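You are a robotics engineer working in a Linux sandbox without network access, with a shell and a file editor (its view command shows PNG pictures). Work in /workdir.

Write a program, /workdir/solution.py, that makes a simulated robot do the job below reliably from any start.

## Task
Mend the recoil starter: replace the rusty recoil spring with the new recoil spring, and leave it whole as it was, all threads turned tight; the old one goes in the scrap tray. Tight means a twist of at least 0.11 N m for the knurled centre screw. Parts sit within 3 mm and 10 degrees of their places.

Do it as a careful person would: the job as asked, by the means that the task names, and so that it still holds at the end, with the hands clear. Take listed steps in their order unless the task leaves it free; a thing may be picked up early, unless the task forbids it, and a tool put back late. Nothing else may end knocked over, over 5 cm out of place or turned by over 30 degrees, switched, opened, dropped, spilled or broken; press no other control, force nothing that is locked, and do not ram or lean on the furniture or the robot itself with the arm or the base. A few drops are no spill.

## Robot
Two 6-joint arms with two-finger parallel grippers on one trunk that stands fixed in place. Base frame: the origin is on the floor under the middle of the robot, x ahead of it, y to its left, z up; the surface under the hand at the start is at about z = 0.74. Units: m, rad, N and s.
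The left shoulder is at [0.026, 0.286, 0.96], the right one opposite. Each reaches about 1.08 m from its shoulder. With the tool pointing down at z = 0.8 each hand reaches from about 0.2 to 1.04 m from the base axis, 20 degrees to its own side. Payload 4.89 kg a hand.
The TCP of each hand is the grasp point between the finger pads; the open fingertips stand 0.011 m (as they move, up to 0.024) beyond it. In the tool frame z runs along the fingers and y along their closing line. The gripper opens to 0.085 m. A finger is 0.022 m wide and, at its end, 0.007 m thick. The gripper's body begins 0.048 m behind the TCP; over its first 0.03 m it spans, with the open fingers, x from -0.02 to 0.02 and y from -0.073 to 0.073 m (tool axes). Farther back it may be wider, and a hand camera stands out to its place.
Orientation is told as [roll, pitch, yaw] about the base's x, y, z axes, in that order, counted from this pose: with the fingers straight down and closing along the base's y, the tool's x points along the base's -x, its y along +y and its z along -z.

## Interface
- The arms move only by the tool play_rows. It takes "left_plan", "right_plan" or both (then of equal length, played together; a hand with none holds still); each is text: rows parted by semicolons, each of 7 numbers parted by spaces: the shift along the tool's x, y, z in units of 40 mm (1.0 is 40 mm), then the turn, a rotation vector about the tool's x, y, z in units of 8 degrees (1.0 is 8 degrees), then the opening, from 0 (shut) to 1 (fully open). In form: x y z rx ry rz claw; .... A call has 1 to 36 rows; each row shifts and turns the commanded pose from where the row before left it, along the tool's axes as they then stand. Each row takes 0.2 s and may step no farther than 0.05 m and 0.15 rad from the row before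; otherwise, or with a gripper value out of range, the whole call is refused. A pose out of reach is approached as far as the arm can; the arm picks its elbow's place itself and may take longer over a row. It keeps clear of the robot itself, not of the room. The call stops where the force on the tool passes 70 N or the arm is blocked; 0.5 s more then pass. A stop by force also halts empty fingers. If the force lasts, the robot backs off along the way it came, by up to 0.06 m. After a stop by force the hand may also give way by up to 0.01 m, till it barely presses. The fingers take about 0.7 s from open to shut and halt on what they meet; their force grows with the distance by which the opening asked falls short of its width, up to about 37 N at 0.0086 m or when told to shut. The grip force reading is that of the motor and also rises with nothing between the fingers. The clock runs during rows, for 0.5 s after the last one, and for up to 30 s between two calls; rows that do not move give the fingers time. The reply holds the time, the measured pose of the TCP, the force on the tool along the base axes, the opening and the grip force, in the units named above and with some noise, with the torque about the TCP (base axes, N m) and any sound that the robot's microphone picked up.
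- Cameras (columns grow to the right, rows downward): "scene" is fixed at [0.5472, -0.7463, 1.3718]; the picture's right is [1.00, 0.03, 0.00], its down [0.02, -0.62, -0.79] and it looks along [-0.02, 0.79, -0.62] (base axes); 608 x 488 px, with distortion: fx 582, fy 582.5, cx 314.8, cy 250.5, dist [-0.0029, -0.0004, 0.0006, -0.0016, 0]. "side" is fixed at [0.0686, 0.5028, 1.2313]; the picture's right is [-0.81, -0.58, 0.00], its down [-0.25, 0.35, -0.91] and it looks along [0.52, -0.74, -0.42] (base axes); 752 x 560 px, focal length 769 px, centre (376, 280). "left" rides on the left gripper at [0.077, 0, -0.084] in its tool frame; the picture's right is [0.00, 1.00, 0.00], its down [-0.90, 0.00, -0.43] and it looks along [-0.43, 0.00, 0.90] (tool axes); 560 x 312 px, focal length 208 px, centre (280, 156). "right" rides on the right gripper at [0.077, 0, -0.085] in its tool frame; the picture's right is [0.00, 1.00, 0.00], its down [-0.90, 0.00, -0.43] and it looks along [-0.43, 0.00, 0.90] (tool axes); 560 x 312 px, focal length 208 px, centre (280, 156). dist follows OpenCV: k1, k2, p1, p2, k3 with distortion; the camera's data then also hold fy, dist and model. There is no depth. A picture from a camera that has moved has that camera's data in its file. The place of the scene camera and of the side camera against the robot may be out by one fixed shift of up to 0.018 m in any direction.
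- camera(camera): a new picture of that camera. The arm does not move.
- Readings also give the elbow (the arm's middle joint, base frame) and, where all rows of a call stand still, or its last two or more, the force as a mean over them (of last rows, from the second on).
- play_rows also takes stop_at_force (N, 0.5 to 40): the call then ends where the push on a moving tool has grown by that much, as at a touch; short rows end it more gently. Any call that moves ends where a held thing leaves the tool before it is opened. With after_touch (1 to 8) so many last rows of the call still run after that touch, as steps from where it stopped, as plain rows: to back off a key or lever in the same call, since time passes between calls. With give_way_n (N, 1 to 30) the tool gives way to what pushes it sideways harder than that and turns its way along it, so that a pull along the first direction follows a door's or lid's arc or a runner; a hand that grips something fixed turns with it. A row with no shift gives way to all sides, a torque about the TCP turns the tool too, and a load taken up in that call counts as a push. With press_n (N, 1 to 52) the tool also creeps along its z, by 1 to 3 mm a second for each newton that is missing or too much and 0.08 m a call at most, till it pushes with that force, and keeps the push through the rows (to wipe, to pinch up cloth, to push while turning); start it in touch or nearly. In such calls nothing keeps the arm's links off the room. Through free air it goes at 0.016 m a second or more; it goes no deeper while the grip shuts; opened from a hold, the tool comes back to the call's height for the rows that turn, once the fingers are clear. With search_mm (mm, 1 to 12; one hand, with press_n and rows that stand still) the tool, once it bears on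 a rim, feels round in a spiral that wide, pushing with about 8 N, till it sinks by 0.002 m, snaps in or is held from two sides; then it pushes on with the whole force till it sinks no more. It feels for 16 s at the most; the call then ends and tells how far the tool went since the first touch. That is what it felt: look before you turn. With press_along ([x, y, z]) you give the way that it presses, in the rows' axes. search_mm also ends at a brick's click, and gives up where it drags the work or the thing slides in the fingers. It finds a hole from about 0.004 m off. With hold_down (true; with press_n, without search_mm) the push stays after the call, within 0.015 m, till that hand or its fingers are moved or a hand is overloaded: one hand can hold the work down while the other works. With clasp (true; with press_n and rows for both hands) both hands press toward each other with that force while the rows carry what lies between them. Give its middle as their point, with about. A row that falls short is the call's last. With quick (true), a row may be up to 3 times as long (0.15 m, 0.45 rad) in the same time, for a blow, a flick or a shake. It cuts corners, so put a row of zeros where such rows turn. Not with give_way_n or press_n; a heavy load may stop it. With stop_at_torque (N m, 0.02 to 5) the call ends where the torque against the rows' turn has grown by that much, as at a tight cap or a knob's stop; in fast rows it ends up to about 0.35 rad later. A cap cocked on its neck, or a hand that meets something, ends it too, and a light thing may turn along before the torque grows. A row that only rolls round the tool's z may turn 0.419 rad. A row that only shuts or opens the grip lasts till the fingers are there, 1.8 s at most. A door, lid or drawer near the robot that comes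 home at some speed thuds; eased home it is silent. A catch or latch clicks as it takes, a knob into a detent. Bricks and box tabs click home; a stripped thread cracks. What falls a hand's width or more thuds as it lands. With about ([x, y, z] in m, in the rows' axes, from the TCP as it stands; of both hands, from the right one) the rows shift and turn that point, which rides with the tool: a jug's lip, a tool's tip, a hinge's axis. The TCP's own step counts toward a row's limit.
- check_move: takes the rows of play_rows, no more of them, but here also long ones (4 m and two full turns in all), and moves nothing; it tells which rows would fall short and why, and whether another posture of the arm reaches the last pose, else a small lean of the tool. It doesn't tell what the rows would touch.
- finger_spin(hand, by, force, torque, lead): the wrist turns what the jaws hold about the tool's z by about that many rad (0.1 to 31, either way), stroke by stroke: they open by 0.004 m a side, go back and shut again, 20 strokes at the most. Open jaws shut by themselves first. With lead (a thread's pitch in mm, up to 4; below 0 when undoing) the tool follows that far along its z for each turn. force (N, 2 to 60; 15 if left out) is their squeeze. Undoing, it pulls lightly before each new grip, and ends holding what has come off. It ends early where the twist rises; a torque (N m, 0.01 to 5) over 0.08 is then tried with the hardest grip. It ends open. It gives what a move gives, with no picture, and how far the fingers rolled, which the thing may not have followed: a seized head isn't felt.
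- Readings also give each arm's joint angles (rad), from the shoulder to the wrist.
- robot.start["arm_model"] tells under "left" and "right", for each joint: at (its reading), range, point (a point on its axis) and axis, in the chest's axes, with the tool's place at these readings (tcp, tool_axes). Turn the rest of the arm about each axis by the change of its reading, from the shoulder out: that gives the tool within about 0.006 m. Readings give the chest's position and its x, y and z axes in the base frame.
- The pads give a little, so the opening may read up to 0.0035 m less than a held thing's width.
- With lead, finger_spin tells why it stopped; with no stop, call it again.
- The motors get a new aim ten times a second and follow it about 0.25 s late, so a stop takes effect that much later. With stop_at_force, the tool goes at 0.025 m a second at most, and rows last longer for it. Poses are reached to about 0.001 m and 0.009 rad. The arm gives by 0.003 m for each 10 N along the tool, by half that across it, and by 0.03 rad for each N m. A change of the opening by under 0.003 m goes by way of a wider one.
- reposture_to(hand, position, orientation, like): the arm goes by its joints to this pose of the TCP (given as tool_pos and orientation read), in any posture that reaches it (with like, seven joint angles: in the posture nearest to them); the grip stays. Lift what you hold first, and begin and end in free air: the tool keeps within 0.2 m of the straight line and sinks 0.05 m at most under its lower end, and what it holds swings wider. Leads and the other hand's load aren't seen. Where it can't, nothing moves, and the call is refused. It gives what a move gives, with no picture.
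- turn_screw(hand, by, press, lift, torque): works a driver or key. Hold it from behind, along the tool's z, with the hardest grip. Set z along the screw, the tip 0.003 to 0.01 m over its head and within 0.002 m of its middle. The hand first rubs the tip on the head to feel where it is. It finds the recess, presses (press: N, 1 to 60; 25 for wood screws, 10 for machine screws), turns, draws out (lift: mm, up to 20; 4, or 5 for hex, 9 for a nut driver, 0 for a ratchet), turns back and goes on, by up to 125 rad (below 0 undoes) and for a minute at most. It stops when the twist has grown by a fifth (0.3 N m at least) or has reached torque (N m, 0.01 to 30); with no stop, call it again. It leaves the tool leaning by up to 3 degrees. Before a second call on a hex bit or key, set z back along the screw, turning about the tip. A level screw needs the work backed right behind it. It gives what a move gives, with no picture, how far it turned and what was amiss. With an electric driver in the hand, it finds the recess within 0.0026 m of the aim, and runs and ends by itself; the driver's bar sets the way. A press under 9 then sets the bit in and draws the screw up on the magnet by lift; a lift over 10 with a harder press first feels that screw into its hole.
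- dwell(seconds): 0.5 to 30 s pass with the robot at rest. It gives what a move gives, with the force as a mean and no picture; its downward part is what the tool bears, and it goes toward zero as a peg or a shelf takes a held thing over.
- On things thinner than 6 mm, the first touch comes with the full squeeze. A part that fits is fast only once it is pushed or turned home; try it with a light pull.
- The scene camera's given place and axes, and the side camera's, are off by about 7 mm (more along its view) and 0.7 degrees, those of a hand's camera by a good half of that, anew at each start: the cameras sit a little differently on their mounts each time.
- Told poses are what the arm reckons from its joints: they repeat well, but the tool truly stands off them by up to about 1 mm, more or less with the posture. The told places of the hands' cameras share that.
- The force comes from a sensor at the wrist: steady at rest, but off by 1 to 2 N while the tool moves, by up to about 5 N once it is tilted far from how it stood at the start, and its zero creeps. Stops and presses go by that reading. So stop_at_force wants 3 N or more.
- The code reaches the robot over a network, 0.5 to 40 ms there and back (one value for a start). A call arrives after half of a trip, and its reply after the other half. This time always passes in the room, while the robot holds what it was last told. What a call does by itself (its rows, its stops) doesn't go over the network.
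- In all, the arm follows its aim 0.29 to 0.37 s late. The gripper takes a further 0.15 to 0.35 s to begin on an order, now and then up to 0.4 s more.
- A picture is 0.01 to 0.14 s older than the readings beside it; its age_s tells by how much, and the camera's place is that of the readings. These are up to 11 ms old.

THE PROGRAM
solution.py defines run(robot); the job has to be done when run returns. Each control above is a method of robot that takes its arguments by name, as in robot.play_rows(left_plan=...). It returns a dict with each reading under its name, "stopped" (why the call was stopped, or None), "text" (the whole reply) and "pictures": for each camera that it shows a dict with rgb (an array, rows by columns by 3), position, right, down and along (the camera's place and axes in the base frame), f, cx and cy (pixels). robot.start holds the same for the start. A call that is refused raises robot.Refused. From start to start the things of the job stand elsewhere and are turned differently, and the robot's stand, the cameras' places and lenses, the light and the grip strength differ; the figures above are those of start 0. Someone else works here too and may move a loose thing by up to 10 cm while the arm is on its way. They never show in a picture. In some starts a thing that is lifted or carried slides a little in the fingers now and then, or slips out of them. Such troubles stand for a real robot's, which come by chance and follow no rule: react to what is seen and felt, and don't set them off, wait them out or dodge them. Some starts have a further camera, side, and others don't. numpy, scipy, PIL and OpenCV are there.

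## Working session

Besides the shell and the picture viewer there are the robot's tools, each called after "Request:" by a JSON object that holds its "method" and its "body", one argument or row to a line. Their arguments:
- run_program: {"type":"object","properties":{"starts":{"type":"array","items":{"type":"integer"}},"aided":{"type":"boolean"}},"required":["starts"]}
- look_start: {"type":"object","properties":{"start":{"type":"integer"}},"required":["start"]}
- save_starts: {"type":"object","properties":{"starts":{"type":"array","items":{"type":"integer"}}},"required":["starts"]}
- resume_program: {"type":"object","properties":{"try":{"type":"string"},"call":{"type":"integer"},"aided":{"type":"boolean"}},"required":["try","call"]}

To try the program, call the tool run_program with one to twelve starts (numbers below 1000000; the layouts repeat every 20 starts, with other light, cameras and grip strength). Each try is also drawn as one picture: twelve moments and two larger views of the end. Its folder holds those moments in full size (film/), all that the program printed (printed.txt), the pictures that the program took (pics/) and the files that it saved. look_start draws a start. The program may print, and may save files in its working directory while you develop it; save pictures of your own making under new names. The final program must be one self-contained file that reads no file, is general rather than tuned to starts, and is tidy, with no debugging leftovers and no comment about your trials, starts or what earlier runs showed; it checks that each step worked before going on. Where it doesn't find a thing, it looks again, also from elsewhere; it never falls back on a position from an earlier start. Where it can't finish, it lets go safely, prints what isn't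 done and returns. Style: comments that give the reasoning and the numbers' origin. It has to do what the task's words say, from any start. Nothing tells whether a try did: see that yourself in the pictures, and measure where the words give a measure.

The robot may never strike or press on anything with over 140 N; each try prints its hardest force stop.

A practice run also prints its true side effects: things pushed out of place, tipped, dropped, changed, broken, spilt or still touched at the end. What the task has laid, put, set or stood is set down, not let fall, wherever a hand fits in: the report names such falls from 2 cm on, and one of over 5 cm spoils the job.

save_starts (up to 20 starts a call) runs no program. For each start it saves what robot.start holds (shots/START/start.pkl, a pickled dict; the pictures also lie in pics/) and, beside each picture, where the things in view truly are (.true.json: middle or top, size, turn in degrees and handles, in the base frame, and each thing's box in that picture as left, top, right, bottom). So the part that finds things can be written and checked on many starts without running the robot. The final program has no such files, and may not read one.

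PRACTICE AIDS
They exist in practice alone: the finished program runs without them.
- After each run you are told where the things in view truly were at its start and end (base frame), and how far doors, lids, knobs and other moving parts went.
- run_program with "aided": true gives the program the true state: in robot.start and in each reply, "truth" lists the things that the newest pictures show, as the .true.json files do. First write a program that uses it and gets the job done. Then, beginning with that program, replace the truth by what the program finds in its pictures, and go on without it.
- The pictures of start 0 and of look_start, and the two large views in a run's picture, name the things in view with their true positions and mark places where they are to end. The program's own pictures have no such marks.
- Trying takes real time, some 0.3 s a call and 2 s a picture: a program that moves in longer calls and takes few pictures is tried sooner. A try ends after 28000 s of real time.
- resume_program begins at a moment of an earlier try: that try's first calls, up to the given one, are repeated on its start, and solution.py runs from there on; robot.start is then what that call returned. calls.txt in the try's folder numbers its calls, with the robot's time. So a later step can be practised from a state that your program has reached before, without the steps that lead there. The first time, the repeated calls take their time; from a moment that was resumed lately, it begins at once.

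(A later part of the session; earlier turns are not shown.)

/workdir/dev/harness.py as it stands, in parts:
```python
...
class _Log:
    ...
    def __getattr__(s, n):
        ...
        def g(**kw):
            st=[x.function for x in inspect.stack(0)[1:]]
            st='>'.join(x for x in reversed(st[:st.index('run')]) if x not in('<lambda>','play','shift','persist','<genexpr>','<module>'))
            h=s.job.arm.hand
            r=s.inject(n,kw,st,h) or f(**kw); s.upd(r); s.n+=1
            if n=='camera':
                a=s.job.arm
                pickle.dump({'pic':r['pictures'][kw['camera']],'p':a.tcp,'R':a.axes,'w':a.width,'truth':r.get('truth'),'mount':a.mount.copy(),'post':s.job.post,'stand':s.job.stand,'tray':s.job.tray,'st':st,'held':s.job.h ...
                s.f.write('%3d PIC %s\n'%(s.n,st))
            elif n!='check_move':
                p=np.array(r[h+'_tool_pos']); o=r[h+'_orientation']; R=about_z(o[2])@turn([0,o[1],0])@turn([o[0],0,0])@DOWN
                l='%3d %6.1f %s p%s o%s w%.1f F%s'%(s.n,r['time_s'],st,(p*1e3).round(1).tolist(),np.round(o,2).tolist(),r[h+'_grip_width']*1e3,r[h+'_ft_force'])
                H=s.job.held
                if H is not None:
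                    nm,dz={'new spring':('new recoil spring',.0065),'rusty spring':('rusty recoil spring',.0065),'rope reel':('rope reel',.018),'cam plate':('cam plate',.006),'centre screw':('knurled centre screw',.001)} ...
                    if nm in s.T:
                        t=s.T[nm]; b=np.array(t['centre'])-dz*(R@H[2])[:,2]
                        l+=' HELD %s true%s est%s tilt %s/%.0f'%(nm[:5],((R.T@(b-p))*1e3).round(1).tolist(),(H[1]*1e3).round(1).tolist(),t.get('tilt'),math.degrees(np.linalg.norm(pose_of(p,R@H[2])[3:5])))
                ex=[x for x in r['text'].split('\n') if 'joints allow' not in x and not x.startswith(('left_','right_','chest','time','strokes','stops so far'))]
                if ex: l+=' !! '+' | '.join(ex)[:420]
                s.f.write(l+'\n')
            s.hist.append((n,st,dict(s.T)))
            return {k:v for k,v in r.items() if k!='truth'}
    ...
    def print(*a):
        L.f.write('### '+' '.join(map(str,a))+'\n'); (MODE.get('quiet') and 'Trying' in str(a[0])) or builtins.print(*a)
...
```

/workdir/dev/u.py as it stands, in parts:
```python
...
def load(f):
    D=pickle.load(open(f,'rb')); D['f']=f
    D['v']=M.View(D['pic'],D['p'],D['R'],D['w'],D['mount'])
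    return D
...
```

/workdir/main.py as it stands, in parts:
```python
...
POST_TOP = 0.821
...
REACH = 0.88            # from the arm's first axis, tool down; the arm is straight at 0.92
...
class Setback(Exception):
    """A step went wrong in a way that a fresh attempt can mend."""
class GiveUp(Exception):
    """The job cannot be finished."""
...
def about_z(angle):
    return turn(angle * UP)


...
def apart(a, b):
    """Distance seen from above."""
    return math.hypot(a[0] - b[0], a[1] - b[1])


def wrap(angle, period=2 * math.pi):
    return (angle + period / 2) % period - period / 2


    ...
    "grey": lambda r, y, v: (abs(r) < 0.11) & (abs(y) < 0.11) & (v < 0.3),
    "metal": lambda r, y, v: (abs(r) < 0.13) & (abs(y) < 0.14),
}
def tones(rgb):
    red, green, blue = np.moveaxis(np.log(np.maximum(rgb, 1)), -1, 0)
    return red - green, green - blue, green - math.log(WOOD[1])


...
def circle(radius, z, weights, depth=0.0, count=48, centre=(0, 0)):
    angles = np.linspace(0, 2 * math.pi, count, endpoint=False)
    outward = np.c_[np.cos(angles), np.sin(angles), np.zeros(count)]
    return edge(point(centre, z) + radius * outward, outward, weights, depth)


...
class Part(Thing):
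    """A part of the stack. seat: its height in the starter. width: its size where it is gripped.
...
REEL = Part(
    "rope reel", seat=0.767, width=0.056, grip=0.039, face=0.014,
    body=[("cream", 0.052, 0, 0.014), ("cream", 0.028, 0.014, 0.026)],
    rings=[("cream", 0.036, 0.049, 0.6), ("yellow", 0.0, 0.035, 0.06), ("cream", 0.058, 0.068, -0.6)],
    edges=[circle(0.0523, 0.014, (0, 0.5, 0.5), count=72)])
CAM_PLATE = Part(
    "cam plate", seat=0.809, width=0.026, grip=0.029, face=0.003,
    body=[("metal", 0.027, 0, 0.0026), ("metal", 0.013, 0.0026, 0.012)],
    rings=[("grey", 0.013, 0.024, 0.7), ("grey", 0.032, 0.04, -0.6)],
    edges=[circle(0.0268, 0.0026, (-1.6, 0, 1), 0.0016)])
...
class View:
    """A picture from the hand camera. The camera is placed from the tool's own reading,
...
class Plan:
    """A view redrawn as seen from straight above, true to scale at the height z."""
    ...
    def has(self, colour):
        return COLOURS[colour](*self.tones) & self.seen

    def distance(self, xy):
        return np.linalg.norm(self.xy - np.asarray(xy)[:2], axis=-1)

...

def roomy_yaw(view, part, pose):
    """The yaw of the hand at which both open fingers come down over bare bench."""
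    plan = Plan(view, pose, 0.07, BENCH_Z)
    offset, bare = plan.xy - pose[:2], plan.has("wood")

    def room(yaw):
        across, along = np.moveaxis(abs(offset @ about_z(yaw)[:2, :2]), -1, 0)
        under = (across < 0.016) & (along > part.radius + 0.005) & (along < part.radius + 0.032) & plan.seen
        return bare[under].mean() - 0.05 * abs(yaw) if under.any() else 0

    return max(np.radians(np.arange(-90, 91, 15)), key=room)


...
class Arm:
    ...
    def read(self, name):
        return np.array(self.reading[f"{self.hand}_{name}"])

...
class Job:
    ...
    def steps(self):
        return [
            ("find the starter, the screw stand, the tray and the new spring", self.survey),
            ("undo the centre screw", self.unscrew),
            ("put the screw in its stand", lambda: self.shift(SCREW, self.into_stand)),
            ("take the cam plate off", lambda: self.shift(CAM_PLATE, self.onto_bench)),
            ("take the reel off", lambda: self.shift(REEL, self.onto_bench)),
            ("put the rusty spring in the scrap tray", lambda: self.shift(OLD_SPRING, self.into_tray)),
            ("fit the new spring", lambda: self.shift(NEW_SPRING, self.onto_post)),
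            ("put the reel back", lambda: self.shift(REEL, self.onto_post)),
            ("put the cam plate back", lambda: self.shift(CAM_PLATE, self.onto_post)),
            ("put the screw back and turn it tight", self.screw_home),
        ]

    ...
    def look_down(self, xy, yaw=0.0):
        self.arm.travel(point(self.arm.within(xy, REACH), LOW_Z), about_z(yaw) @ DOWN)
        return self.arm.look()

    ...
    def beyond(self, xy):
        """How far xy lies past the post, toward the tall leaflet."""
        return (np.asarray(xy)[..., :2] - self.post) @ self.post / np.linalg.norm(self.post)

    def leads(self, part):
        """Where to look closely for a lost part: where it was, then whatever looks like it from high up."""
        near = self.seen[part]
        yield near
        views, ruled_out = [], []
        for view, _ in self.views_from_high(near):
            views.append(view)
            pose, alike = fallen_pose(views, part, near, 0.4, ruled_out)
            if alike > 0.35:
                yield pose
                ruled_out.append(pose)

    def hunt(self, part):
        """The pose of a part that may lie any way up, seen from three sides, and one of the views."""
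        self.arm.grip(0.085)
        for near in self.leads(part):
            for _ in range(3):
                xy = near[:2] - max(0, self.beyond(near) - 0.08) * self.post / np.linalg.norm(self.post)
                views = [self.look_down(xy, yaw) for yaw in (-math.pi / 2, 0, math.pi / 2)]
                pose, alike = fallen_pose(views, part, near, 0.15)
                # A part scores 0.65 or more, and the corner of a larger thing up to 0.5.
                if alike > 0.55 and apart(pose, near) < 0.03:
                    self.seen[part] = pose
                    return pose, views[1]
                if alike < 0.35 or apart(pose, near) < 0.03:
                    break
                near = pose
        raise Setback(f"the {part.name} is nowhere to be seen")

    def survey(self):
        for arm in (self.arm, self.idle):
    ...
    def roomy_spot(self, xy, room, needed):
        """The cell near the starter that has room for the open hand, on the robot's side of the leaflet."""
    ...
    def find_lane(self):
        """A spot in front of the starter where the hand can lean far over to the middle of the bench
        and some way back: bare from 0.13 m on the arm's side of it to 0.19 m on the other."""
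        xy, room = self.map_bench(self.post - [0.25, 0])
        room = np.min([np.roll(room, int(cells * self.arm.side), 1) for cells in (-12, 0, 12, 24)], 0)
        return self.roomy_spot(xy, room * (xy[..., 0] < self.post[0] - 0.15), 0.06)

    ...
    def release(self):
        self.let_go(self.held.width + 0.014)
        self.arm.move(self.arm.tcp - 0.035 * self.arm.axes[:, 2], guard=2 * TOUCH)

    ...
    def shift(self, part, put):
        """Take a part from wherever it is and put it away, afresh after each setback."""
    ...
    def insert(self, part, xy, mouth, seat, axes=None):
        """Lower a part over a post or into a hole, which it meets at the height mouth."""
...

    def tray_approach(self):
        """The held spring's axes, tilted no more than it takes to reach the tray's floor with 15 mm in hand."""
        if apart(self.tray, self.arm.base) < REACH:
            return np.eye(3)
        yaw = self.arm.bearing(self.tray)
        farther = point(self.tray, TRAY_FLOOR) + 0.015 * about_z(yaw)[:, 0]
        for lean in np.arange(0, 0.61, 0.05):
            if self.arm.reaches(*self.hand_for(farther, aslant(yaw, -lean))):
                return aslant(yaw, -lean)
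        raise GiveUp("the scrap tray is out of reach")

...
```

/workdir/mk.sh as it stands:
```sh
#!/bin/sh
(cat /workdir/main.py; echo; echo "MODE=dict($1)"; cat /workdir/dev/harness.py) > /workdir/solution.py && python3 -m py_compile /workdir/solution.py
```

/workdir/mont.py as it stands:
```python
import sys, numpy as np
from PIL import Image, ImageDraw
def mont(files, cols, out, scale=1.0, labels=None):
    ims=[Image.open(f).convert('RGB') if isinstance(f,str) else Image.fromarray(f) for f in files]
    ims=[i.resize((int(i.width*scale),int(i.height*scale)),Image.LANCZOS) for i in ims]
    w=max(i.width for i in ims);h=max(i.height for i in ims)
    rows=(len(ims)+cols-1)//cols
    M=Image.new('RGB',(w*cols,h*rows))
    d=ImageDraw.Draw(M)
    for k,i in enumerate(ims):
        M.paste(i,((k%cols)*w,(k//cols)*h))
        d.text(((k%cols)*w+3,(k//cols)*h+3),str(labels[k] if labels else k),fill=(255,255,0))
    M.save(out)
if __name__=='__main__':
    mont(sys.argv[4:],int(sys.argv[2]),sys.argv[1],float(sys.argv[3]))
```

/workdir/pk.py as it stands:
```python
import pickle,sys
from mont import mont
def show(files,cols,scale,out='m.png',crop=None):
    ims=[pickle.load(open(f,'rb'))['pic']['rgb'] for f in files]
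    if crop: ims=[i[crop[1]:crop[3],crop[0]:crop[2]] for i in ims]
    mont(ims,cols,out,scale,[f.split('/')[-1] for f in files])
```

View /workdir/m.png

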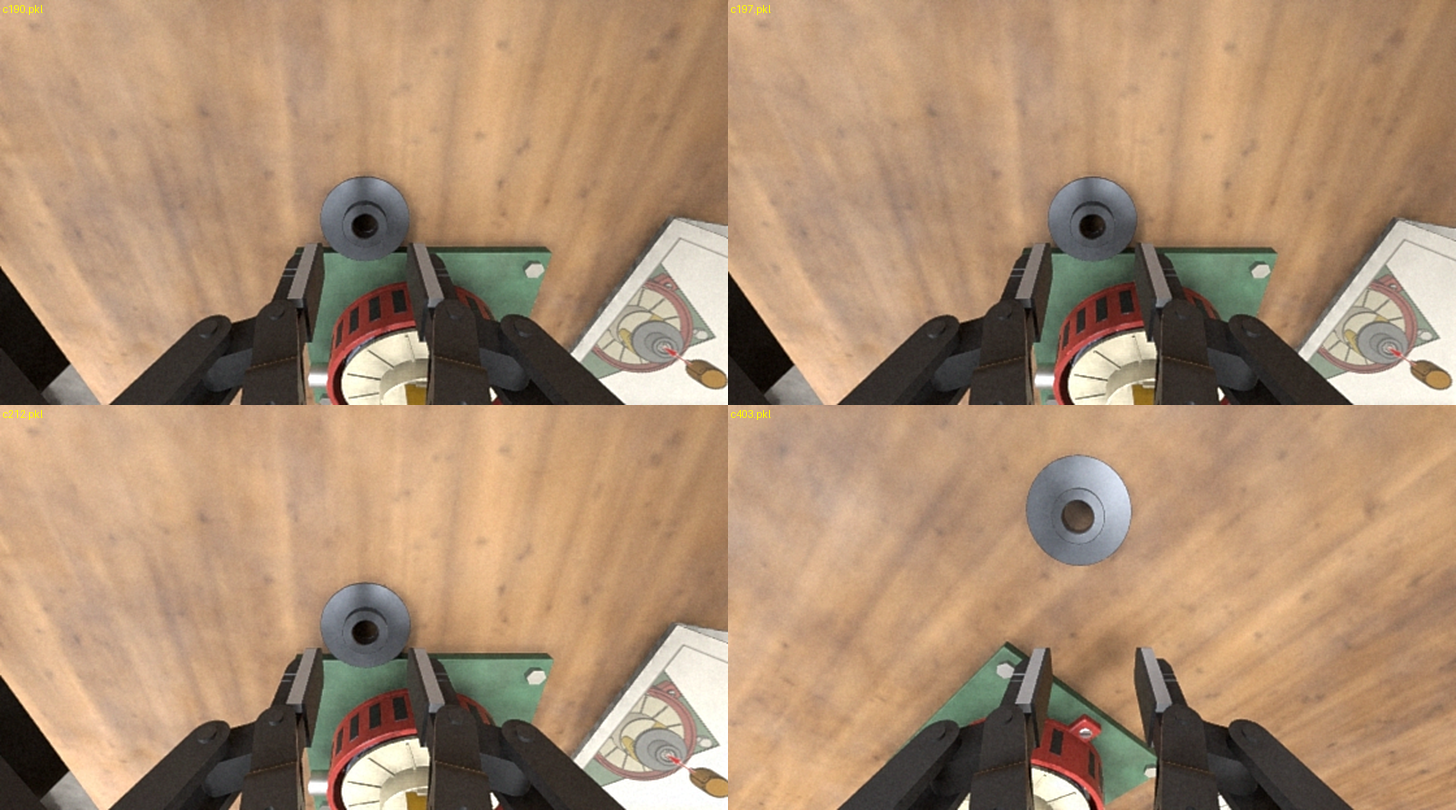

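```bash
cd /workdir; sed -n 478,505p runs/032_start17/log.txt | cut -c1-150; cd dev; cat > t6.py <<'E'
from u import *
D=load('/workdir/runs/032_start17/c407.pkl'); v=D['v']
P=M.Plan(v,D['p'],0.2,0.743)
g=P.has('grey'); m=P.has('metal')
o=np.zeros(g.shape+(3,),np.uint8); o[m]=(0,100,255); o[g]=255; o[~P.seen]=(60,0,0)
mont([D['pic']['rgb'],cv2.resize(o[::-1,::-1],(312,312),interpolation=cv2.INTER_NEAREST)],2,'/workdir/m.png',1.5)
E
python3 t6.py
```

```text
402  983.8 take>settle>move p[457.5, 250.7, 804.1] o[-0.0, -0.0, -0.79] w40.0 F[0.7, -0.3, 1.0]
403 PIC take>look
    DET cam plate z0.740 sup 1.00 off False
### Trying again: the cam plate is no longer where it was.
404  988.2 withdraw>move_to_height>move p[456.3, 250.4, 878.9] o[-0.0, -0.0, -0.79] w40.0 F[0.8, 0.3, 0.7]
405  989.1 take>grip p[456.3, 250.4, 878.8] o[-0.0, -0.0, -0.79] w40.0 F[0.9, 0.4, 0.8]
406  991.4 take>locate>look_down>travel>move p[456.2, 250.5, 879.5] o[0.0, 0.0, 0.0] w40.0 F[0.6, 0.3, 0.2]
407 PIC take>locate>look_down>look
    DET cam plate z0.809 sup - off False
    DET cam plate z0.740 sup - off False
### Trying again: the cam plate does not stand where it was.
408  993.0 set_upright>hunt>grip p[456.2, 250.5, 879.5] o[0.0, 0.0, 0.0] w85.3 F[0.5, 0.4, 0.4]
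409  996.5 set_upright>hunt>look_down>travel>move p[456.2, 250.5, 879.5] o[-0.0, 0.0, -1.56] w85.3 F[1.0, -0.3, 0.6]
410 PIC set_upright>hunt>look_down>look
411 1000.0 set_upright>hunt>look_down>travel>move p[456.2, 250.5, 879.6] o[0.0, 0.0, 0.0] w85.3 F[1.3, 0.5, 0.6]
412 PIC set_upright>hunt>look_down>look
413 1003.6 set_upright>hunt>look_down>travel>move p[456.6, 250.2, 879.6] o[0.0, 0.0, 1.57] w85.3 F[0.8, 0.6, 0.0]
414 PIC set_upright>hunt>look_down>look
### FALLEN 414 cam plate views 3 like 0.93 err [-0.3, 0.5, 0.4] slant [156.0, 1.0] true [-102.0, 170.0] z746 tilt 0
415 1010.9 set_upright>hunt>look_down>travel>move p[408.0, 290.5, 879.6] o[0.0, -0.0, -1.57] w85.3 F[0.7, 0.8, 0.2]
416 PIC set_upright>hunt>look_down>look
417 1014.4 set_upright>hunt>look_down>travel>move p[407.9, 290.5, 879.6] o[0.0, -0.0, -0.0] w85.3 F[0.6, -0.1, 1.3]
418 PIC set_upright>hunt>look_down>look
419 1018.0 set_upright>hunt>look_down>travel>move p[408.1, 290.7, 879.8] o[0.0, -0.0, 1.57] w85.3 F[1.1, -0.4, 0.4]
420 PIC set_upright>hunt>look_down>look
### FALLEN 420 cam plate views 3 like 0.91 err [0.3, 0.4, 1.1] slant [-3.0, 2.0] true [-102.0, 170.0] z746 tilt 0
421 1021.3 take>grip p[408.1, 290.7, 879.8] o[0.0, -0.0, 1.57] w40.0 F[1.1, -0.3, 0.1]
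422 1024.8 take>locate>look_down>travel>move p[407.8, 290.5, 879.8] o[-0.0, 0.0, 0.0] w40.0 F[0.8, 0.3, 1.0]
```

View /workdir/m.png

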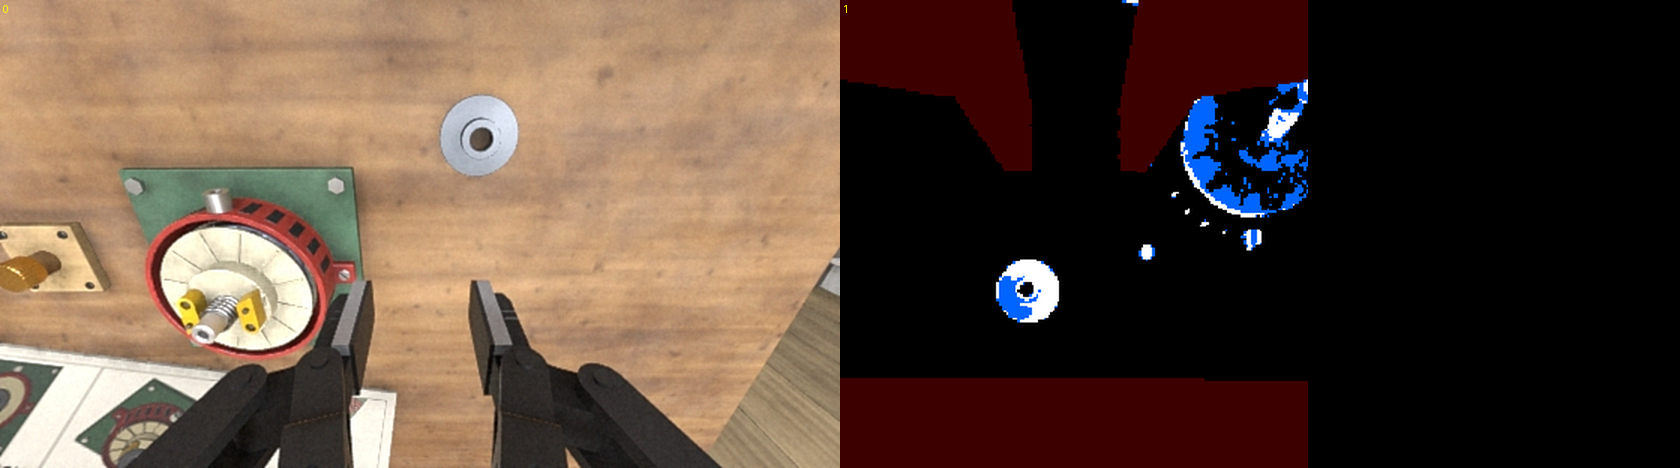

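```bash
cd /workdir/dev; cat > t7.py <<'E'
from u import *
import collections
rows=[]
for d in sorted(glob.glob('/workdir/runs/0[12][0-9]_*')+glob.glob('/workdir/runs/03*')):
    fs=sorted(glob.glob(d+'/c*.pkl'))
    C=[];R=[];N=[]
    for f in fs:
        try:
            D=pickle.load(open(f,'rb'))
            if D['p'][2]>0.95 or D.get('held') or not D.get('truth'): continue
            v=M.View(D['pic'],D['p'],D['R'],D['w'],D['mount'])
        except Exception as e: continue
        T={t['name']:t for t in D['truth'] if 'centre' in t}
        for nm,dz,r0,r1,L in (('cam plate',-0.003,0.016,0.023,C),('rope reel',-0.004,0.038,0.048,R)):
            t=T.get(nm)
            if t is None or t.get('tilt',0)>3 or (nm=='rope reel' and t['centre'][2]>0.77) : continue
            P=M.Plan(v,t['centre'],r1,t['centre'][2]+dz,0.001); d_=P.distance(t['centre']); m=(d_>r0)&(d_<r1)&P.seen
            if m.sum()>0.9*((d_>r0)&(d_<r1)).sum(): L.append([np.percentile(P.tones[0][m],[25,75]),np.percentile(P.tones[1][m],[25,75])])
    if C and R:
        C=np.array(C);R=np.array(R)
        print(d.split('/')[-1],len(C),'cam r %.2f %.2f y %.2f %.2f'%(np.percentile(C[:,0,0],10),np.percentile(C[:,0,1],80),np.percentile(C[:,1,0],10),np.percentile(C[:,1,1],80)),len(R),'reel r %.2f %.2f y %.2f %.2f'%(R[:,0,0].min(),R[:,0,1].max(),R[:,1,0].min(),R[:,1,1].max()))
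E
timeout 500 python3 t7.py | head -50
```

```text
019_start2 48 cam r -0.03 0.11 y -0.04 0.13 3 reel r 0.01 0.03 y 0.09 0.13
020_start2 20 cam r -0.04 0.20 y -0.04 0.37 3 reel r 0.01 0.04 y 0.09 0.13
020_start6 17 cam r -0.02 0.16 y -0.05 0.22 4 reel r -0.01 0.04 y -0.02 0.12
024_start0 19 cam r -0.05 0.23 y -0.06 0.37 4 reel r -0.00 0.04 y 0.12 0.15
024_start1 20 cam r -0.04 0.12 y -0.05 0.14 4 reel r 0.02 0.04 y 0.11 0.15
024_start12 19 cam r -0.05 0.14 y -0.05 0.18 3 reel r 0.01 0.03 y 0.11 0.13
024_start13 17 cam r -0.03 0.24 y -0.06 0.33 3 reel r 0.03 0.05 y 0.12 0.14
024_start14 24 cam r -0.06 0.17 y -0.06 0.25 5 reel r 0.01 0.03 y 0.11 0.14
024_start15 19 cam r -0.04 0.17 y -0.04 0.23 5 reel r 0.02 0.04 y 0.11 0.14
024_start16 22 cam r -0.01 0.15 y -0.04 0.28 7 reel r 0.02 0.06 y 0.07 0.15
024_start17 18 cam r -0.03 0.14 y -0.04 0.19 4 reel r -0.00 0.05 y 0.01 0.15
024_start18 17 cam r -0.04 0.17 y -0.05 0.24 6 reel r 0.01 0.04 y 0.05 0.15
024_start19 15 cam r -0.03 0.20 y -0.04 0.35 3 reel r 0.02 0.04 y 0.11 0.14
024_start5 21 cam r -0.05 0.05 y -0.06 0.12 4 reel r 0.02 0.03 y 0.10 0.13
024_start9 42 cam r -0.04 0.02 y -0.05 0.03 3 reel r 0.03 0.05 y 0.11 0.14
025_start21 17 cam r -0.04 0.18 y -0.06 0.20 1 reel r 0.03 0.05 y 0.09 0.12
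026_start25 22 cam r -0.04 0.17 y -0.05 0.30 12 reel r 0.01 0.04 y 0.09 0.14
026_start30 20 cam r -0.05 0.10 y -0.05 0.18 12 reel r 0.03 0.06 y 0.11 0.15
026_start31 18 cam r -0.04 0.18 y -0.05 0.42 12 reel r 0.02 0.04 y 0.02 0.14
028_start103 18 cam r -0.06 0.16 y -0.06 0.33 4 reel r 0.02 0.04 y 0.11 0.15
032_start14 55 cam r -0.05 0.01 y -0.06 0.02 6 reel r 0.01 0.03 y 0.12 0.14
032_start17 47 cam r -0.04 0.02 y -0.05 0.02 6 reel r -0.00 0.05 y 0.01 0.14
```

```bash
cd /workdir; ls shots/0 shots/0/pics; python3 - <<'E'
import json,glob,numpy as np,math
for s in range(20):
    T={}
    for f in glob.glob('shots/%d/**/*.true.json'%s,recursive=True):
        J=json.load(open(f)); J=J if isinstance(J,list) else J.get('things',J)
        for t in J:
            if 'centre' in t: T[t['name']]=t
    if s==0: print({k:(v['centre'],v.get('size')) for k,v in T.items()})
    p=np.array(T['rope reel']['centre'][:2]); u=p/np.linalg.norm(p); w=np.array([-u[1],u[0]])
    def rel(n):
        k=[x for x in T if n in x]
        if not k: return None
        q=np.array(T[k[0]]['centre'][:2]); return [round(float((q-p)@u),2),round(float((q-p)@w),2)],round(float(np.linalg.norm(q-[0.06,0.42])),2)
    print(s,p.round(2),'tray',rel('tray'),'new',rel('new recoil'),'leaf',rel('leaflet'))
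E
```

```text
shots/0:
pics
start.pkl

shots/0/pics:
000_left.json
000_left.png
000_left.true.json
000_right.json
000_right.png
000_right.true.json
000_scene.json
000_scene.png
000_scene.true.json
000_side.json
000_side.png
000_side.true.json
{'new recoil spring': ([0.454, 0.042, 0.747], [0.052, 0.052, 0.013]), 'rope reel': ([0.61, 0.02, 0.785], [0.104, 0.104, 0.036]), 'yellow starter pawl': ([0.61, 0.038, 0.8], [0.011, 0.03, 0.014]), 'friction coil': ([0.61, 0.02, 0.801], [0.02, 0.019, 0.016]), 'cam plate': ([0.61, 0.02, 0.815], [0.054, 0.054, 0.012]), 'knurled centre screw': ([0.61, 0.02, 0.823], [0.024, 0.024, 0.026]), 'scrap tray': ([0.57, -0.285, 0.754], [0.12, 0.15, 0.028]), 'starter leaflet': ([0.849, -0.085, 0.873], [0.42, 0.193, 0.265])}
0 [0.61 0.02] tray ([-0.05, -0.3], 0.87) new ([-0.16, 0.03], 0.55) leaf ([0.24, -0.11], 0.94)
1 [0.71 0.12] tray ([-0.23, -0.16], 0.67) new ([-0.1, -0.2], 0.78) leaf None
2 [0.51 0.02] tray ([-0.05, -0.3], 0.82) new ([-0.08, -0.14], 0.66) leaf ([0.24, -0.13], 0.87)
3 [0.56 0.17] tray ([-0.13, -0.28], 0.72) new ([-0.21, -0.12], 0.54) leaf ([0.28, -0.13], 0.86)
4 [0.51 0.12] tray ([-0.11, -0.29], 0.73) new ([-0.13, 0.03], 0.44) leaf ([0.26, -0.11], 0.8)
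5 [0.51 0.02] tray ([-0.05, -0.3], 0.82) new ([-0.2, -0.04], 0.51) leaf ([0.29, -0.03], 0.85)
6 [0.56 0.17] tray ([-0.13, -0.28], 0.72) new ([-0.2, -0.07], 0.5) leaf ([0.27, -0.18], 0.88)
7 [0.66 0.17] tray ([-0.11, -0.29], 0.79) new ([-0.18, 0.04], 0.49) leaf None
8 [0.51 0.22] tray ([-0.16, -0.26], 0.65) new ([-0.19, -0.01], 0.4) leaf ([0.19, -0.2], 0.77)
9 [0.56 0.17] tray ([-0.13, -0.28], 0.72) new ([-0.14, -0.14], 0.59) leaf ([0.2, -0.12], 0.79)
10 [0.66 0.17] tray ([-0.11, -0.29], 0.79) new ([-0.15, 0.06], 0.5) leaf None
11 [0.51 0.12] tray ([-0.11, -0.29], 0.73) new ([-0.18, -0.04], 0.47) leaf ([0.26, -0.07], 0.78)
12 [0.71 0.12] tray ([-0.09, -0.29], 0.86) new ([-0.15, -0.13], 0.69) leaf None
13 [0.77 0.16] tray None new ([-0.01, -0.19], 0.87) leaf None
14 [0.56 0.02] tray ([-0.2, -0.23], 0.7) new ([-0.17, 0.04], 0.5) leaf None
15 [0.61 0.12] tray ([-0.1, -0.29], 0.79) new ([-0.21, -0.04], 0.52) leaf ([0.26, 0.01], 0.84)
16 [0.56 0.07] tray ([-0.08, -0.3], 0.8) new ([-0.15, -0.01], 0.52) leaf ([0.23, -0.03], 0.81)
17 [0.51 0.12] tray ([-0.11, -0.29], 0.73) new ([-0.22, -0.04], 0.46) leaf ([0.17, -0.16], 0.78)
18 [0.51 0.17] tray ([-0.13, -0.28], 0.69) new ([-0.15, -0.1], 0.51) leaf ([0.18, -0.14], 0.75)
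19 [0.51 0.17] tray ([-0.13, -0.28], 0.69) new ([-0.21, 0.01], 0.4) leaf ([0.24, -0.11], 0.76)
```

```bash
cd /workdir; for d in runs/*/; do f=$d/log.txt; [ -f $f ] || f=$d/printed.txt; if ! grep -q 'DROP' $f 2>/dev/null && grep -q -i -E 'left the tool|not in the fingers|slip' $f 2>/dev/null; then echo "== $f"; grep -B2 -m2 -i -E 'left the tool|not in the fingers|slip' $f | cut -c1-230; fi; done | head -70
```

```text
== runs/017_start6//log.txt
  !! 459.0 play_rows ['stops so far: 3, the hardest at 104 N']
    459.0 rope reel in hand [ 0.3 -0.3 21.4] tilt 0 w 0.056 g 43.0
  !! 462.3 play_rows ['stops so far: 3, the hardest at 104 N', 'stopped in row 12 (left hand): the held thing left the tool; the commanded pose is now the measured one']
--
  !! 543.2 play_rows ['stops so far: 3, the hardest at 104 N']
    543.2 knurled centre screw in hand [-0.1  0.  24.8] tilt 0 w 0.0232 g 44.0
  !! 545.7 play_rows ['stops so far: 3, the hardest at 104 N', 'stopped in row 10 (left hand): the held thing left the tool; the commanded pose is now the measured one']
== runs/024_start14//log.txt
117 PIC take>look
118  389.1 into_tray>lift>move_to_height>move p[560.2, 19.9, 809.8] o[0.0, 0.0, 0.0] w14.0 F[-0.1, 1.9, -0.2] HELD rusty true[0.2, -0.0, 55.3] est[0.5, 0.1, 25.8] tilt 0/0 !! stopped in row 10 (left hand): the force on the tool ch
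### Trying again: the rusty spring is not in the fingers.
== runs/024_start15//log.txt
133  408.2 take>close_on>grip p[415.6, 40.8, 765.5] o[0.0, -0.0, 0.0] w51.5 F[0.5, 0.2, 0.7]
134 PIC take>look
135  411.1 onto_post>insert>carry>lift>move_to_height>move p[415.4, 40.8, 814.1] o[0.0, 0.0, 0.0] w0.0 F[0.9, 0.7, -0.5] HELD new r true[0.4, 0.1, 73.6] est[0.3, 0.2, 25.5] tilt 0/0 !! stopped in row 12 (left hand): the held thing
### Trying again: the new spring is not in the fingers.
== runs/024_start9//log.txt
204 PIC take>look
205  538.4 screw_home>insert>carry>lift>move_to_height>move p[549.3, 5.3, 870.9] o[-0.0, 0.0, 0.0] w23.5 F[-0.2, -0.5, -0.9] HELD knurl true[0.2, -0.2, 24.9] est[0.1, -0.1, 25.2] tilt 0/0
206  541.0 screw_home>insert>carry>move p[559.1, 163.3, 871.1] o[-0.0, 0.0, 0.0] w0.0 F[-0.1, 0.0, 0.5] HELD knurl true[-12.3, -100.7, 120.5] est[0.1, -0.1, 25.2] tilt 90/0 !! stopped in row 11 (left hand): the held thing left the
### Trying again: stopped in row 11 (left hand): the held thing left the tool; the commanded pose is now the measured one.
== runs/027_start103//printed.txt
Trying again: the rusty spring is not in the fingers.
== runs/028_start103//log.txt
114  393.6 take>close_on>grip p[559.6, 169.9, 779.2] o[0.0, 0.0, 0.0] w52.0 F[0.7, -0.1, 0.5]
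115  397.9 into_tray>lift>move_to_height>move p[559.3, 170.0, 857.6] o[0.0, 0.0, 0.0] w52.0 F[0.3, 0.0, -1.2] HELD rusty true[0.3, -0.1, 25.1] est[-0.2, 0.1, 25.2] tilt 0/0
116  400.8 into_tray>carry>move p[533.4, -28.7, 857.0] o[0.0, -0.0, 0.0] w0.0 F[1.0, 0.1, -0.2] HELD rusty true[-10.5, 86.3, 112.8] est[-0.2, 0.1, 25.2] tilt 11/0 !! stopped in row 13 (left hand): the held thing left the tool; the
### Trying again: stopped in row 13 (left hand): the held thing left the tool; the commanded pose is now the measured one.
```

```bash
cd /workdir; grep -h -H 'DROP.*rope reel' runs/*/log.txt runs/*/printed.txt 2>/dev/null | sed 's/runs\///; s/\/log.txt:### DROP//; s/\/printed.txt:### DROP//' | sort -u | cut -c1-260 | head -40; grep -n -B12 -A8 -m1 'left the tool' runs/017_start6/log.txt | cut -c1-170
```

```text
025_start20 call 142 rope reel onto_bench carry 1/11: [-92.0, -77.0] z767 tilt 11 yaw -96.0; [-97.0, -96.0] z783 tilt 12 yaw -104.0; [-93.0, -59.0] z783 tilt 11 yaw 85.0; [-196.0, -119.0] z748 tilt 180 yaw -86.0
025_start21 call 120 rope reel onto_bench lift 11/14: [-0.0, -0.0] z785 tilt 0 yaw -90.0; [1.0, -18.0] z800 tilt 0 yaw -88.0; [-0.0, 19.0] z800 tilt 0 yaw 91.0; [-0.0, -0.0] z801 tilt 0 yaw -89.0
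025_start23 call 117 rope reel onto_bench carry 0/10: [-27.0, 14.0] z807 tilt 71 yaw -104.0; [-45.0, 1.0] z817 tilt 71 yaw -103.0; [-37.0, 36.0] z807 tilt 71 yaw 76.0; [-178.0, 76.0] z750 tilt 90 yaw -58.0
025_start24 call 124 rope reel onto_bench carry 6/11: [-99.0, -79.0] z766 tilt 10 yaw -91.0; [-102.0, -99.0] z780 tilt 10 yaw -92.0; [-102.0, -62.0] z782 tilt 10 yaw 90.0; [-156.0, -88.0] z750 tilt 90 yaw -76.0
025_start27 call 134 rope reel onto_bench carry 4/11: [-82.0, -72.0] z778 tilt 26 yaw -87.0; [-100.0, -100.0] z779 tilt 32 yaw 138.0; [-88.0, -59.0] z797 tilt 26 yaw 94.0; [-643.0, -1139.0] z8 tilt 0 yaw -49.0
026_start25 call 178 z818 rope reel onto_post lift 4/19: [-174.0, 105.0] z758 tilt 0 yaw -90.0; [-174.0, 86.0] z773 tilt 0 yaw -90.0; [-175.0, 123.0] z773 tilt 0 yaw 90.0; [-174.0, 105.0] z774 tilt 0 yaw -90.0
026_start25 call 196 z813 rope reel onto_post lift 3/19: [-175.0, 105.0] z758 tilt 0 yaw -90.0; [-175.0, 86.0] z773 tilt 0 yaw -90.0; [-175.0, 124.0] z773 tilt 0 yaw 90.0; [-175.0, 105.0] z774 tilt 0 yaw -90.0
026_start25 call 212 z808 rope reel onto_post lift 2/19: [-174.0, 105.0] z758 tilt 0 yaw -90.0; [-174.0, 86.0] z773 tilt 0 yaw -90.0; [-174.0, 124.0] z773 tilt 0 yaw 90.0; [-174.0, 105.0] z774 tilt 0 yaw -90.0
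026_start25 call 232 z813 rope reel onto_post lift 3/19: [-175.0, 105.0] z758 tilt 0 yaw -90.0; [-174.0, 87.0] z773 tilt 0 yaw -91.0; [-175.0, 124.0] z773 tilt 0 yaw 90.0; [-175.0, 105.0] z774 tilt 0 yaw -90.0
026_start30 call 179 z814 rope reel onto_post lift 3/19: [-164.0, -134.0] z758 tilt 0 yaw -90.0; [-164.0, -153.0] z773 tilt 0 yaw -92.0; [-164.0, -116.0] z773 tilt 0 yaw 90.0; [-164.0, -135.0] z774 tilt 0 yaw -90.0
026_start30 call 197 z813 rope reel onto_post lift 3/19: [-164.0, -134.0] z758 tilt 0 yaw -90.0; [-164.0, -153.0] z773 tilt 0 yaw -92.0; [-165.0, -116.0] z773 tilt 0 yaw 91.0; [-165.0, -135.0] z774 tilt 0 yaw -91.0
026_start30 call 215 z808 rope reel onto_post lift 2/19: [-164.0, -134.0] z758 tilt 0 yaw -91.0; [-164.0, -153.0] z773 tilt 0 yaw -93.0; [-164.0, -116.0] z773 tilt 0 yaw 91.0; [-164.0, -135.0] z774 tilt 0 yaw -91.0
026_start30 call 233 z818 rope reel onto_post lift 4/19: [-168.0, -133.0] z758 tilt 0 yaw -90.0; [-168.0, -151.0] z773 tilt 0 yaw -88.0; [-168.0, -114.0] z773 tilt 0 yaw 88.0; [-179.0, -133.0] z774 tilt 0 yaw -95.0
026_start31 call 182 z819 rope reel onto_post lift 4/19: [-170.0, 106.0] z758 tilt 0 yaw -90.0; [-170.0, 87.0] z773 tilt 0 yaw -90.0; [-171.0, 124.0] z773 tilt 0 yaw 90.0; [-169.0, 106.0] z774 tilt 0 yaw -90.0
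026_start31 call 200 z803 rope reel onto_post lift 1/19: [-170.0, 106.0] z758 tilt 0 yaw -90.0; [-170.0, 87.0] z773 tilt 0 yaw -90.0; [-169.0, 124.0] z773 tilt 0 yaw 90.0; [-170.0, 106.0] z774 tilt 0 yaw -89.0
026_start31 call 218 z828 rope reel onto_post lift 6/19: [-170.0, 106.0] z758 tilt 0 yaw -90.0; [-170.0, 87.0] z773 tilt 0 yaw -90.0; [-170.0, 125.0] z773 tilt 0 yaw 88.0; [-170.0, 106.0] z774 tilt 0 yaw -89.0
026_start31 call 236 z814 rope reel onto_post lift 3/19: [-170.0, 106.0] z758 tilt 0 yaw -90.0; [-170.0, 87.0] z773 tilt 0 yaw -90.0; [-170.0, 125.0] z773 tilt 0 yaw 87.0; [-170.0, 106.0] z774 tilt 0 yaw -90.0
53-  search ['time_s: 443.6', 'the left tool went since the first touch: [0.001, -0.0004, -0.0011]', 'stops so far: 3, the hardest at 104 N']
54-put new recoil spring [0.56  0.17  0.774] 0 wanted 0.761 [ 0.7 -1.5  5.1]
55-  !! 445.5 play_rows ['stops so far: 3, the hardest at 104 N']
56-  !! 446.9 play_rows ['stops so far: 3, the hardest at 104 N']
57-  !! 448.0 play_rows ['stops so far: 3, the hardest at 104 N']
58-  !! 448.8 play_rows ['stops so far: 3, the hardest at 104 N']
59-  !! 451.9 play_rows ['stops so far: 3, the hardest at 104 N']
60-  !! 453.4 play_rows ['stops so far: 3, the hardest at 104 N']
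61-  !! 454.8 play_rows ['stops so far: 3, the hardest at 104 N']
62-  !! 456.9 play_rows ['stops so far: 3, the hardest at 104 N']
63-  !! 459.0 play_rows ['stops so far: 3, the hardest at 104 N']
64-    459.0 rope reel in hand [ 0.3 -0.3 21.4] tilt 0 w 0.056 g 43.0
65:  !! 462.3 play_rows ['stops so far: 3, the hardest at 104 N', 'stopped in row 12 (left hand): the held thing left the tool; the commanded pose is now the measured one
66-    462.3 rope reel in hand [  0.5   2.8 117. ] tilt 0 w 0.0 g 35.2
67-LOST at lift {'name': 'rope reel', 'centre': [0.503, 0.34, 0.758], 'size': [0.104, 0.104, 0.036], 'yaw': -90.0, 'tilt': 0, 'foot_top_z': [0.74, 0.775]}
68-  !! 464.0 play_rows ['stops so far: 3, the hardest at 104 N']
69-  !! 464.8 play_rows ['stops so far: 3, the hardest at 104 N']
70-  !! 465.7 play_rows ['stops so far: 3, the hardest at 104 N']
71-  !! 466.5 play_rows ['stops so far: 3, the hardest at 104 N']
72-  !! 468.0 play_rows ['stops so far: 3, the hardest at 104 N']
73-  !! 470.1 play_rows ['stops so far: 3, the hardest at 104 N']
```

```bash
cd /workdir; for s in 20 23 24 27; do echo == $s; grep -A14 'DROP.*rope reel' runs/025_start$s/log.txt | grep -E 'PIC|###' | cut -c1-120; done; grep -E 'PIC.*onto_post>expect' runs/032_start1[47]/log.txt runs/028*/log.txt
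```

```text
== 20
### DROP call 142 rope reel onto_bench carry 1/11: [-92.0, -77.0] z767 tilt 11 yaw -96.0; [-97.0, -96.0] z783 tilt 12 ya
### Trying again: the held thing left the tool.
148 PIC take>locate>look_down>look
152 PIC take>locate>seek>views_from_high>look
155 PIC take>locate>look_down>look
== 23
### DROP call 117 rope reel onto_bench carry 0/10: [-27.0, 14.0] z807 tilt 71 yaw -104.0; [-45.0, 1.0] z817 tilt 71 yaw 
### Trying again: the held thing left the tool.
123 PIC take>locate>look_down>look
127 PIC take>locate>seek>views_from_high>look
129 PIC take>locate>seek>views_from_high>look
== 24
### DROP call 124 rope reel onto_bench carry 6/11: [-99.0, -79.0] z766 tilt 10 yaw -91.0; [-102.0, -99.0] z780 tilt 10 y
### Trying again: the held thing left the tool.
130 PIC take>locate>look_down>look
132 PIC take>locate>look_down>look
136 PIC take>locate>seek>views_from_high>look
== 27
### DROP call 134 rope reel onto_bench carry 4/11: [-82.0, -72.0] z778 tilt 26 yaw -87.0; [-100.0, -100.0] z779 tilt 32 
### Trying again: the held thing left the tool.
140 PIC take>locate>look_down>look
144 PIC take>locate>seek>views_from_high>look
147 PIC take>locate>look_down>look
runs/032_start14/log.txt:322 PIC onto_post>expect>look
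runs/032_start14/log.txt:343 PIC onto_post>expect>look
runs/032_start14/log.txt:391 PIC onto_post>expect>look
runs/032_start17/log.txt:355 PIC onto_post>expect>look
runs/032_start17/log.txt:377 PIC onto_post>expect>look
runs/032_start17/log.txt:436 PIC onto_post>expect>look
runs/028_start103/log.txt:158 PIC onto_post>expect>look
runs/028_start103/log.txt:178 PIC onto_post>expect>look
runs/028_start103/log.txt:199 PIC onto_post>expect>look
```

```bash
cd /workdir; python3 -c "
import pk
pk.show(['runs/025_start20/c148.pkl','runs/025_start20/c155.pkl','runs/025_start23/c123.pkl','runs/025_start24/c130.pkl','runs/025_start27/c140.pkl','runs/032_start17/c377.pkl'],2,1.4)"
```

```text
(no output)
```

View /workdir/m.png

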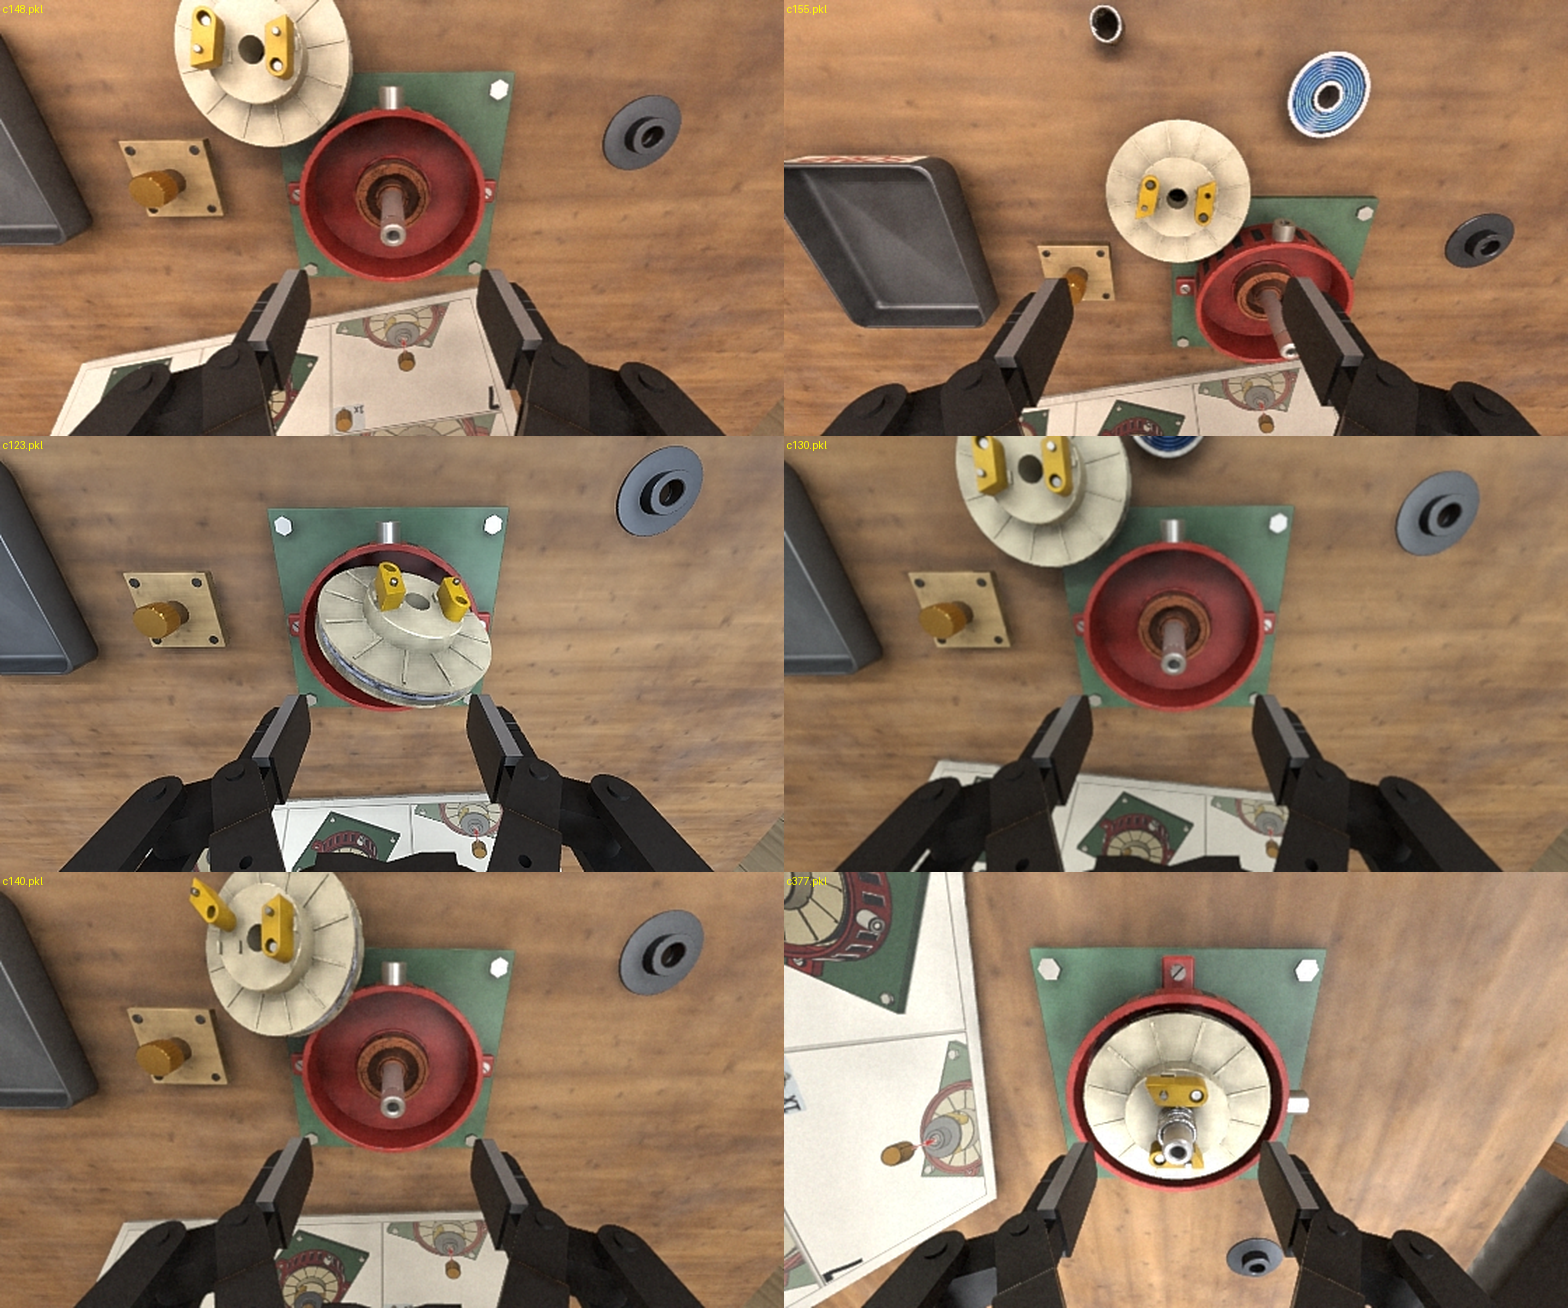

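```bash
cd /workdir; cp main.py dev/main_v2.py; python3 - <<'E'
s=open('main.py').read()
def rep(a,b):
    global s
    assert s.count(a)==1,(s.count(a),a)
    s=s.replace(a,b)
rep('''    "metal": lambda r, y, v: (abs(r) < 0.13) & (abs(y) < 0.14),''','''    "metal": lambda r, y, v: (abs(r) < 0.13) & (abs(y + 0.035) < 0.105),''')
rep('''rings=[("grey", 0.013, 0.024, 0.7), ("grey", 0.032, 0.04, -0.6)],''','''rings=[("metal", 0.013, 0.024, 0.7), ("metal", 0.032, 0.04, -0.6)],''')
rep('''CAM_PLATE = Part(''','''COIL = Part(
    "friction coil", seat=0.793, width=0.02, grip=0.0325, face=0.012, support=0.45,
    body=[("metal", 0.01, 0, 0.016)],
    rings=[("metal", 0.0, 0.009, 0.6), ("metal", 0.017, 0.024, -0.75)],
    edges=[circle(0.01, 0.016, (-1, 0, 1), 0.016)])
CAM_PLATE = Part(''')
rep('''            ("put the cam plate back",''','''            ("see that the pawls and the friction coil are in their places", self.riders_home),
            ("put the cam plate back",''')
rep('''            if alike > 0.35:
                yield pose
                ruled_out.append(pose)
''','''            if alike > 0.35:
                ruled_out.append(pose)
                if apart(pose, self.arm.base) < REACH + 0.03 and self.beyond(pose) < 0.12:
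                    yield pose
''')
rep('''        raise Setback(f"the {part.name} is nowhere to be seen")

    def survey''','''        raise GiveUp(f"the {part.name} is nowhere to be seen within reach")

    def survey''')
rep('''        return self.roomy_spot(xy, room * (xy[..., 0] < self.post[0] - 0.15), 0.06)''','''        far_enough = np.linalg.norm(xy - self.arm.base, axis=-1) > 0.37     # leaning back folds the arm
        return self.roomy_spot(xy, room * far_enough * (xy[..., 0] < self.post[0] - 0.15), 0.06)''')
rep('''    def tray_approach(self):''','''    def look_along_pawls(self):
        """A view of the reel in the starter in which the post hides neither pawl."""
        return self.look_down(self.post, wrap(self.reel_yaw + math.pi / 2, math.pi))

    def coil_onto_post(self, part):
        # The fingertips stay over the pawls, and the coil slides the last 8 mm down the post.
        self.insert(part, self.post, POST_TOP, part.seat + 0.013, about_z(self.reel_yaw))
        self.release()
        if not coil_shows(self.look_along_pawls(), self.post):
            raise Setback("the friction coil does not show on the post")

    def riders_home(self):
        """The pawls and the coil ride loose on the reel, so a jolt may have thrown them off."""
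        view = self.look_along_pawls()
        if not coil_shows(view, self.post):
            self.seen.setdefault(COIL, self.spots[REEL])
            self.shift(COIL, self.coil_onto_post)

    def tray_approach(self):''')
rep('''def roomy_yaw(view''','''def coil_shows(view, post):
    return False


def roomy_yaw(view''')
open('main.py','w').write(s)
h=open('dev/harness.py').read()
h=h.replace("""'centre screw':('knurled centre screw',.001)}.get(H[0].name,('',0))""","""'centre screw':('knurled centre screw',.001),'friction coil':('friction coil',.008)}.get(H[0].name,('',0))""")
open('dev/harness.py','w').write(h)
E
./mk.sh "drop=('rope reel',),tops=('onto_bench',),phases=(0,1,0),quiet=1,steps=[0,1,2,3,4,7,8]"
```

```text
(no output)
```

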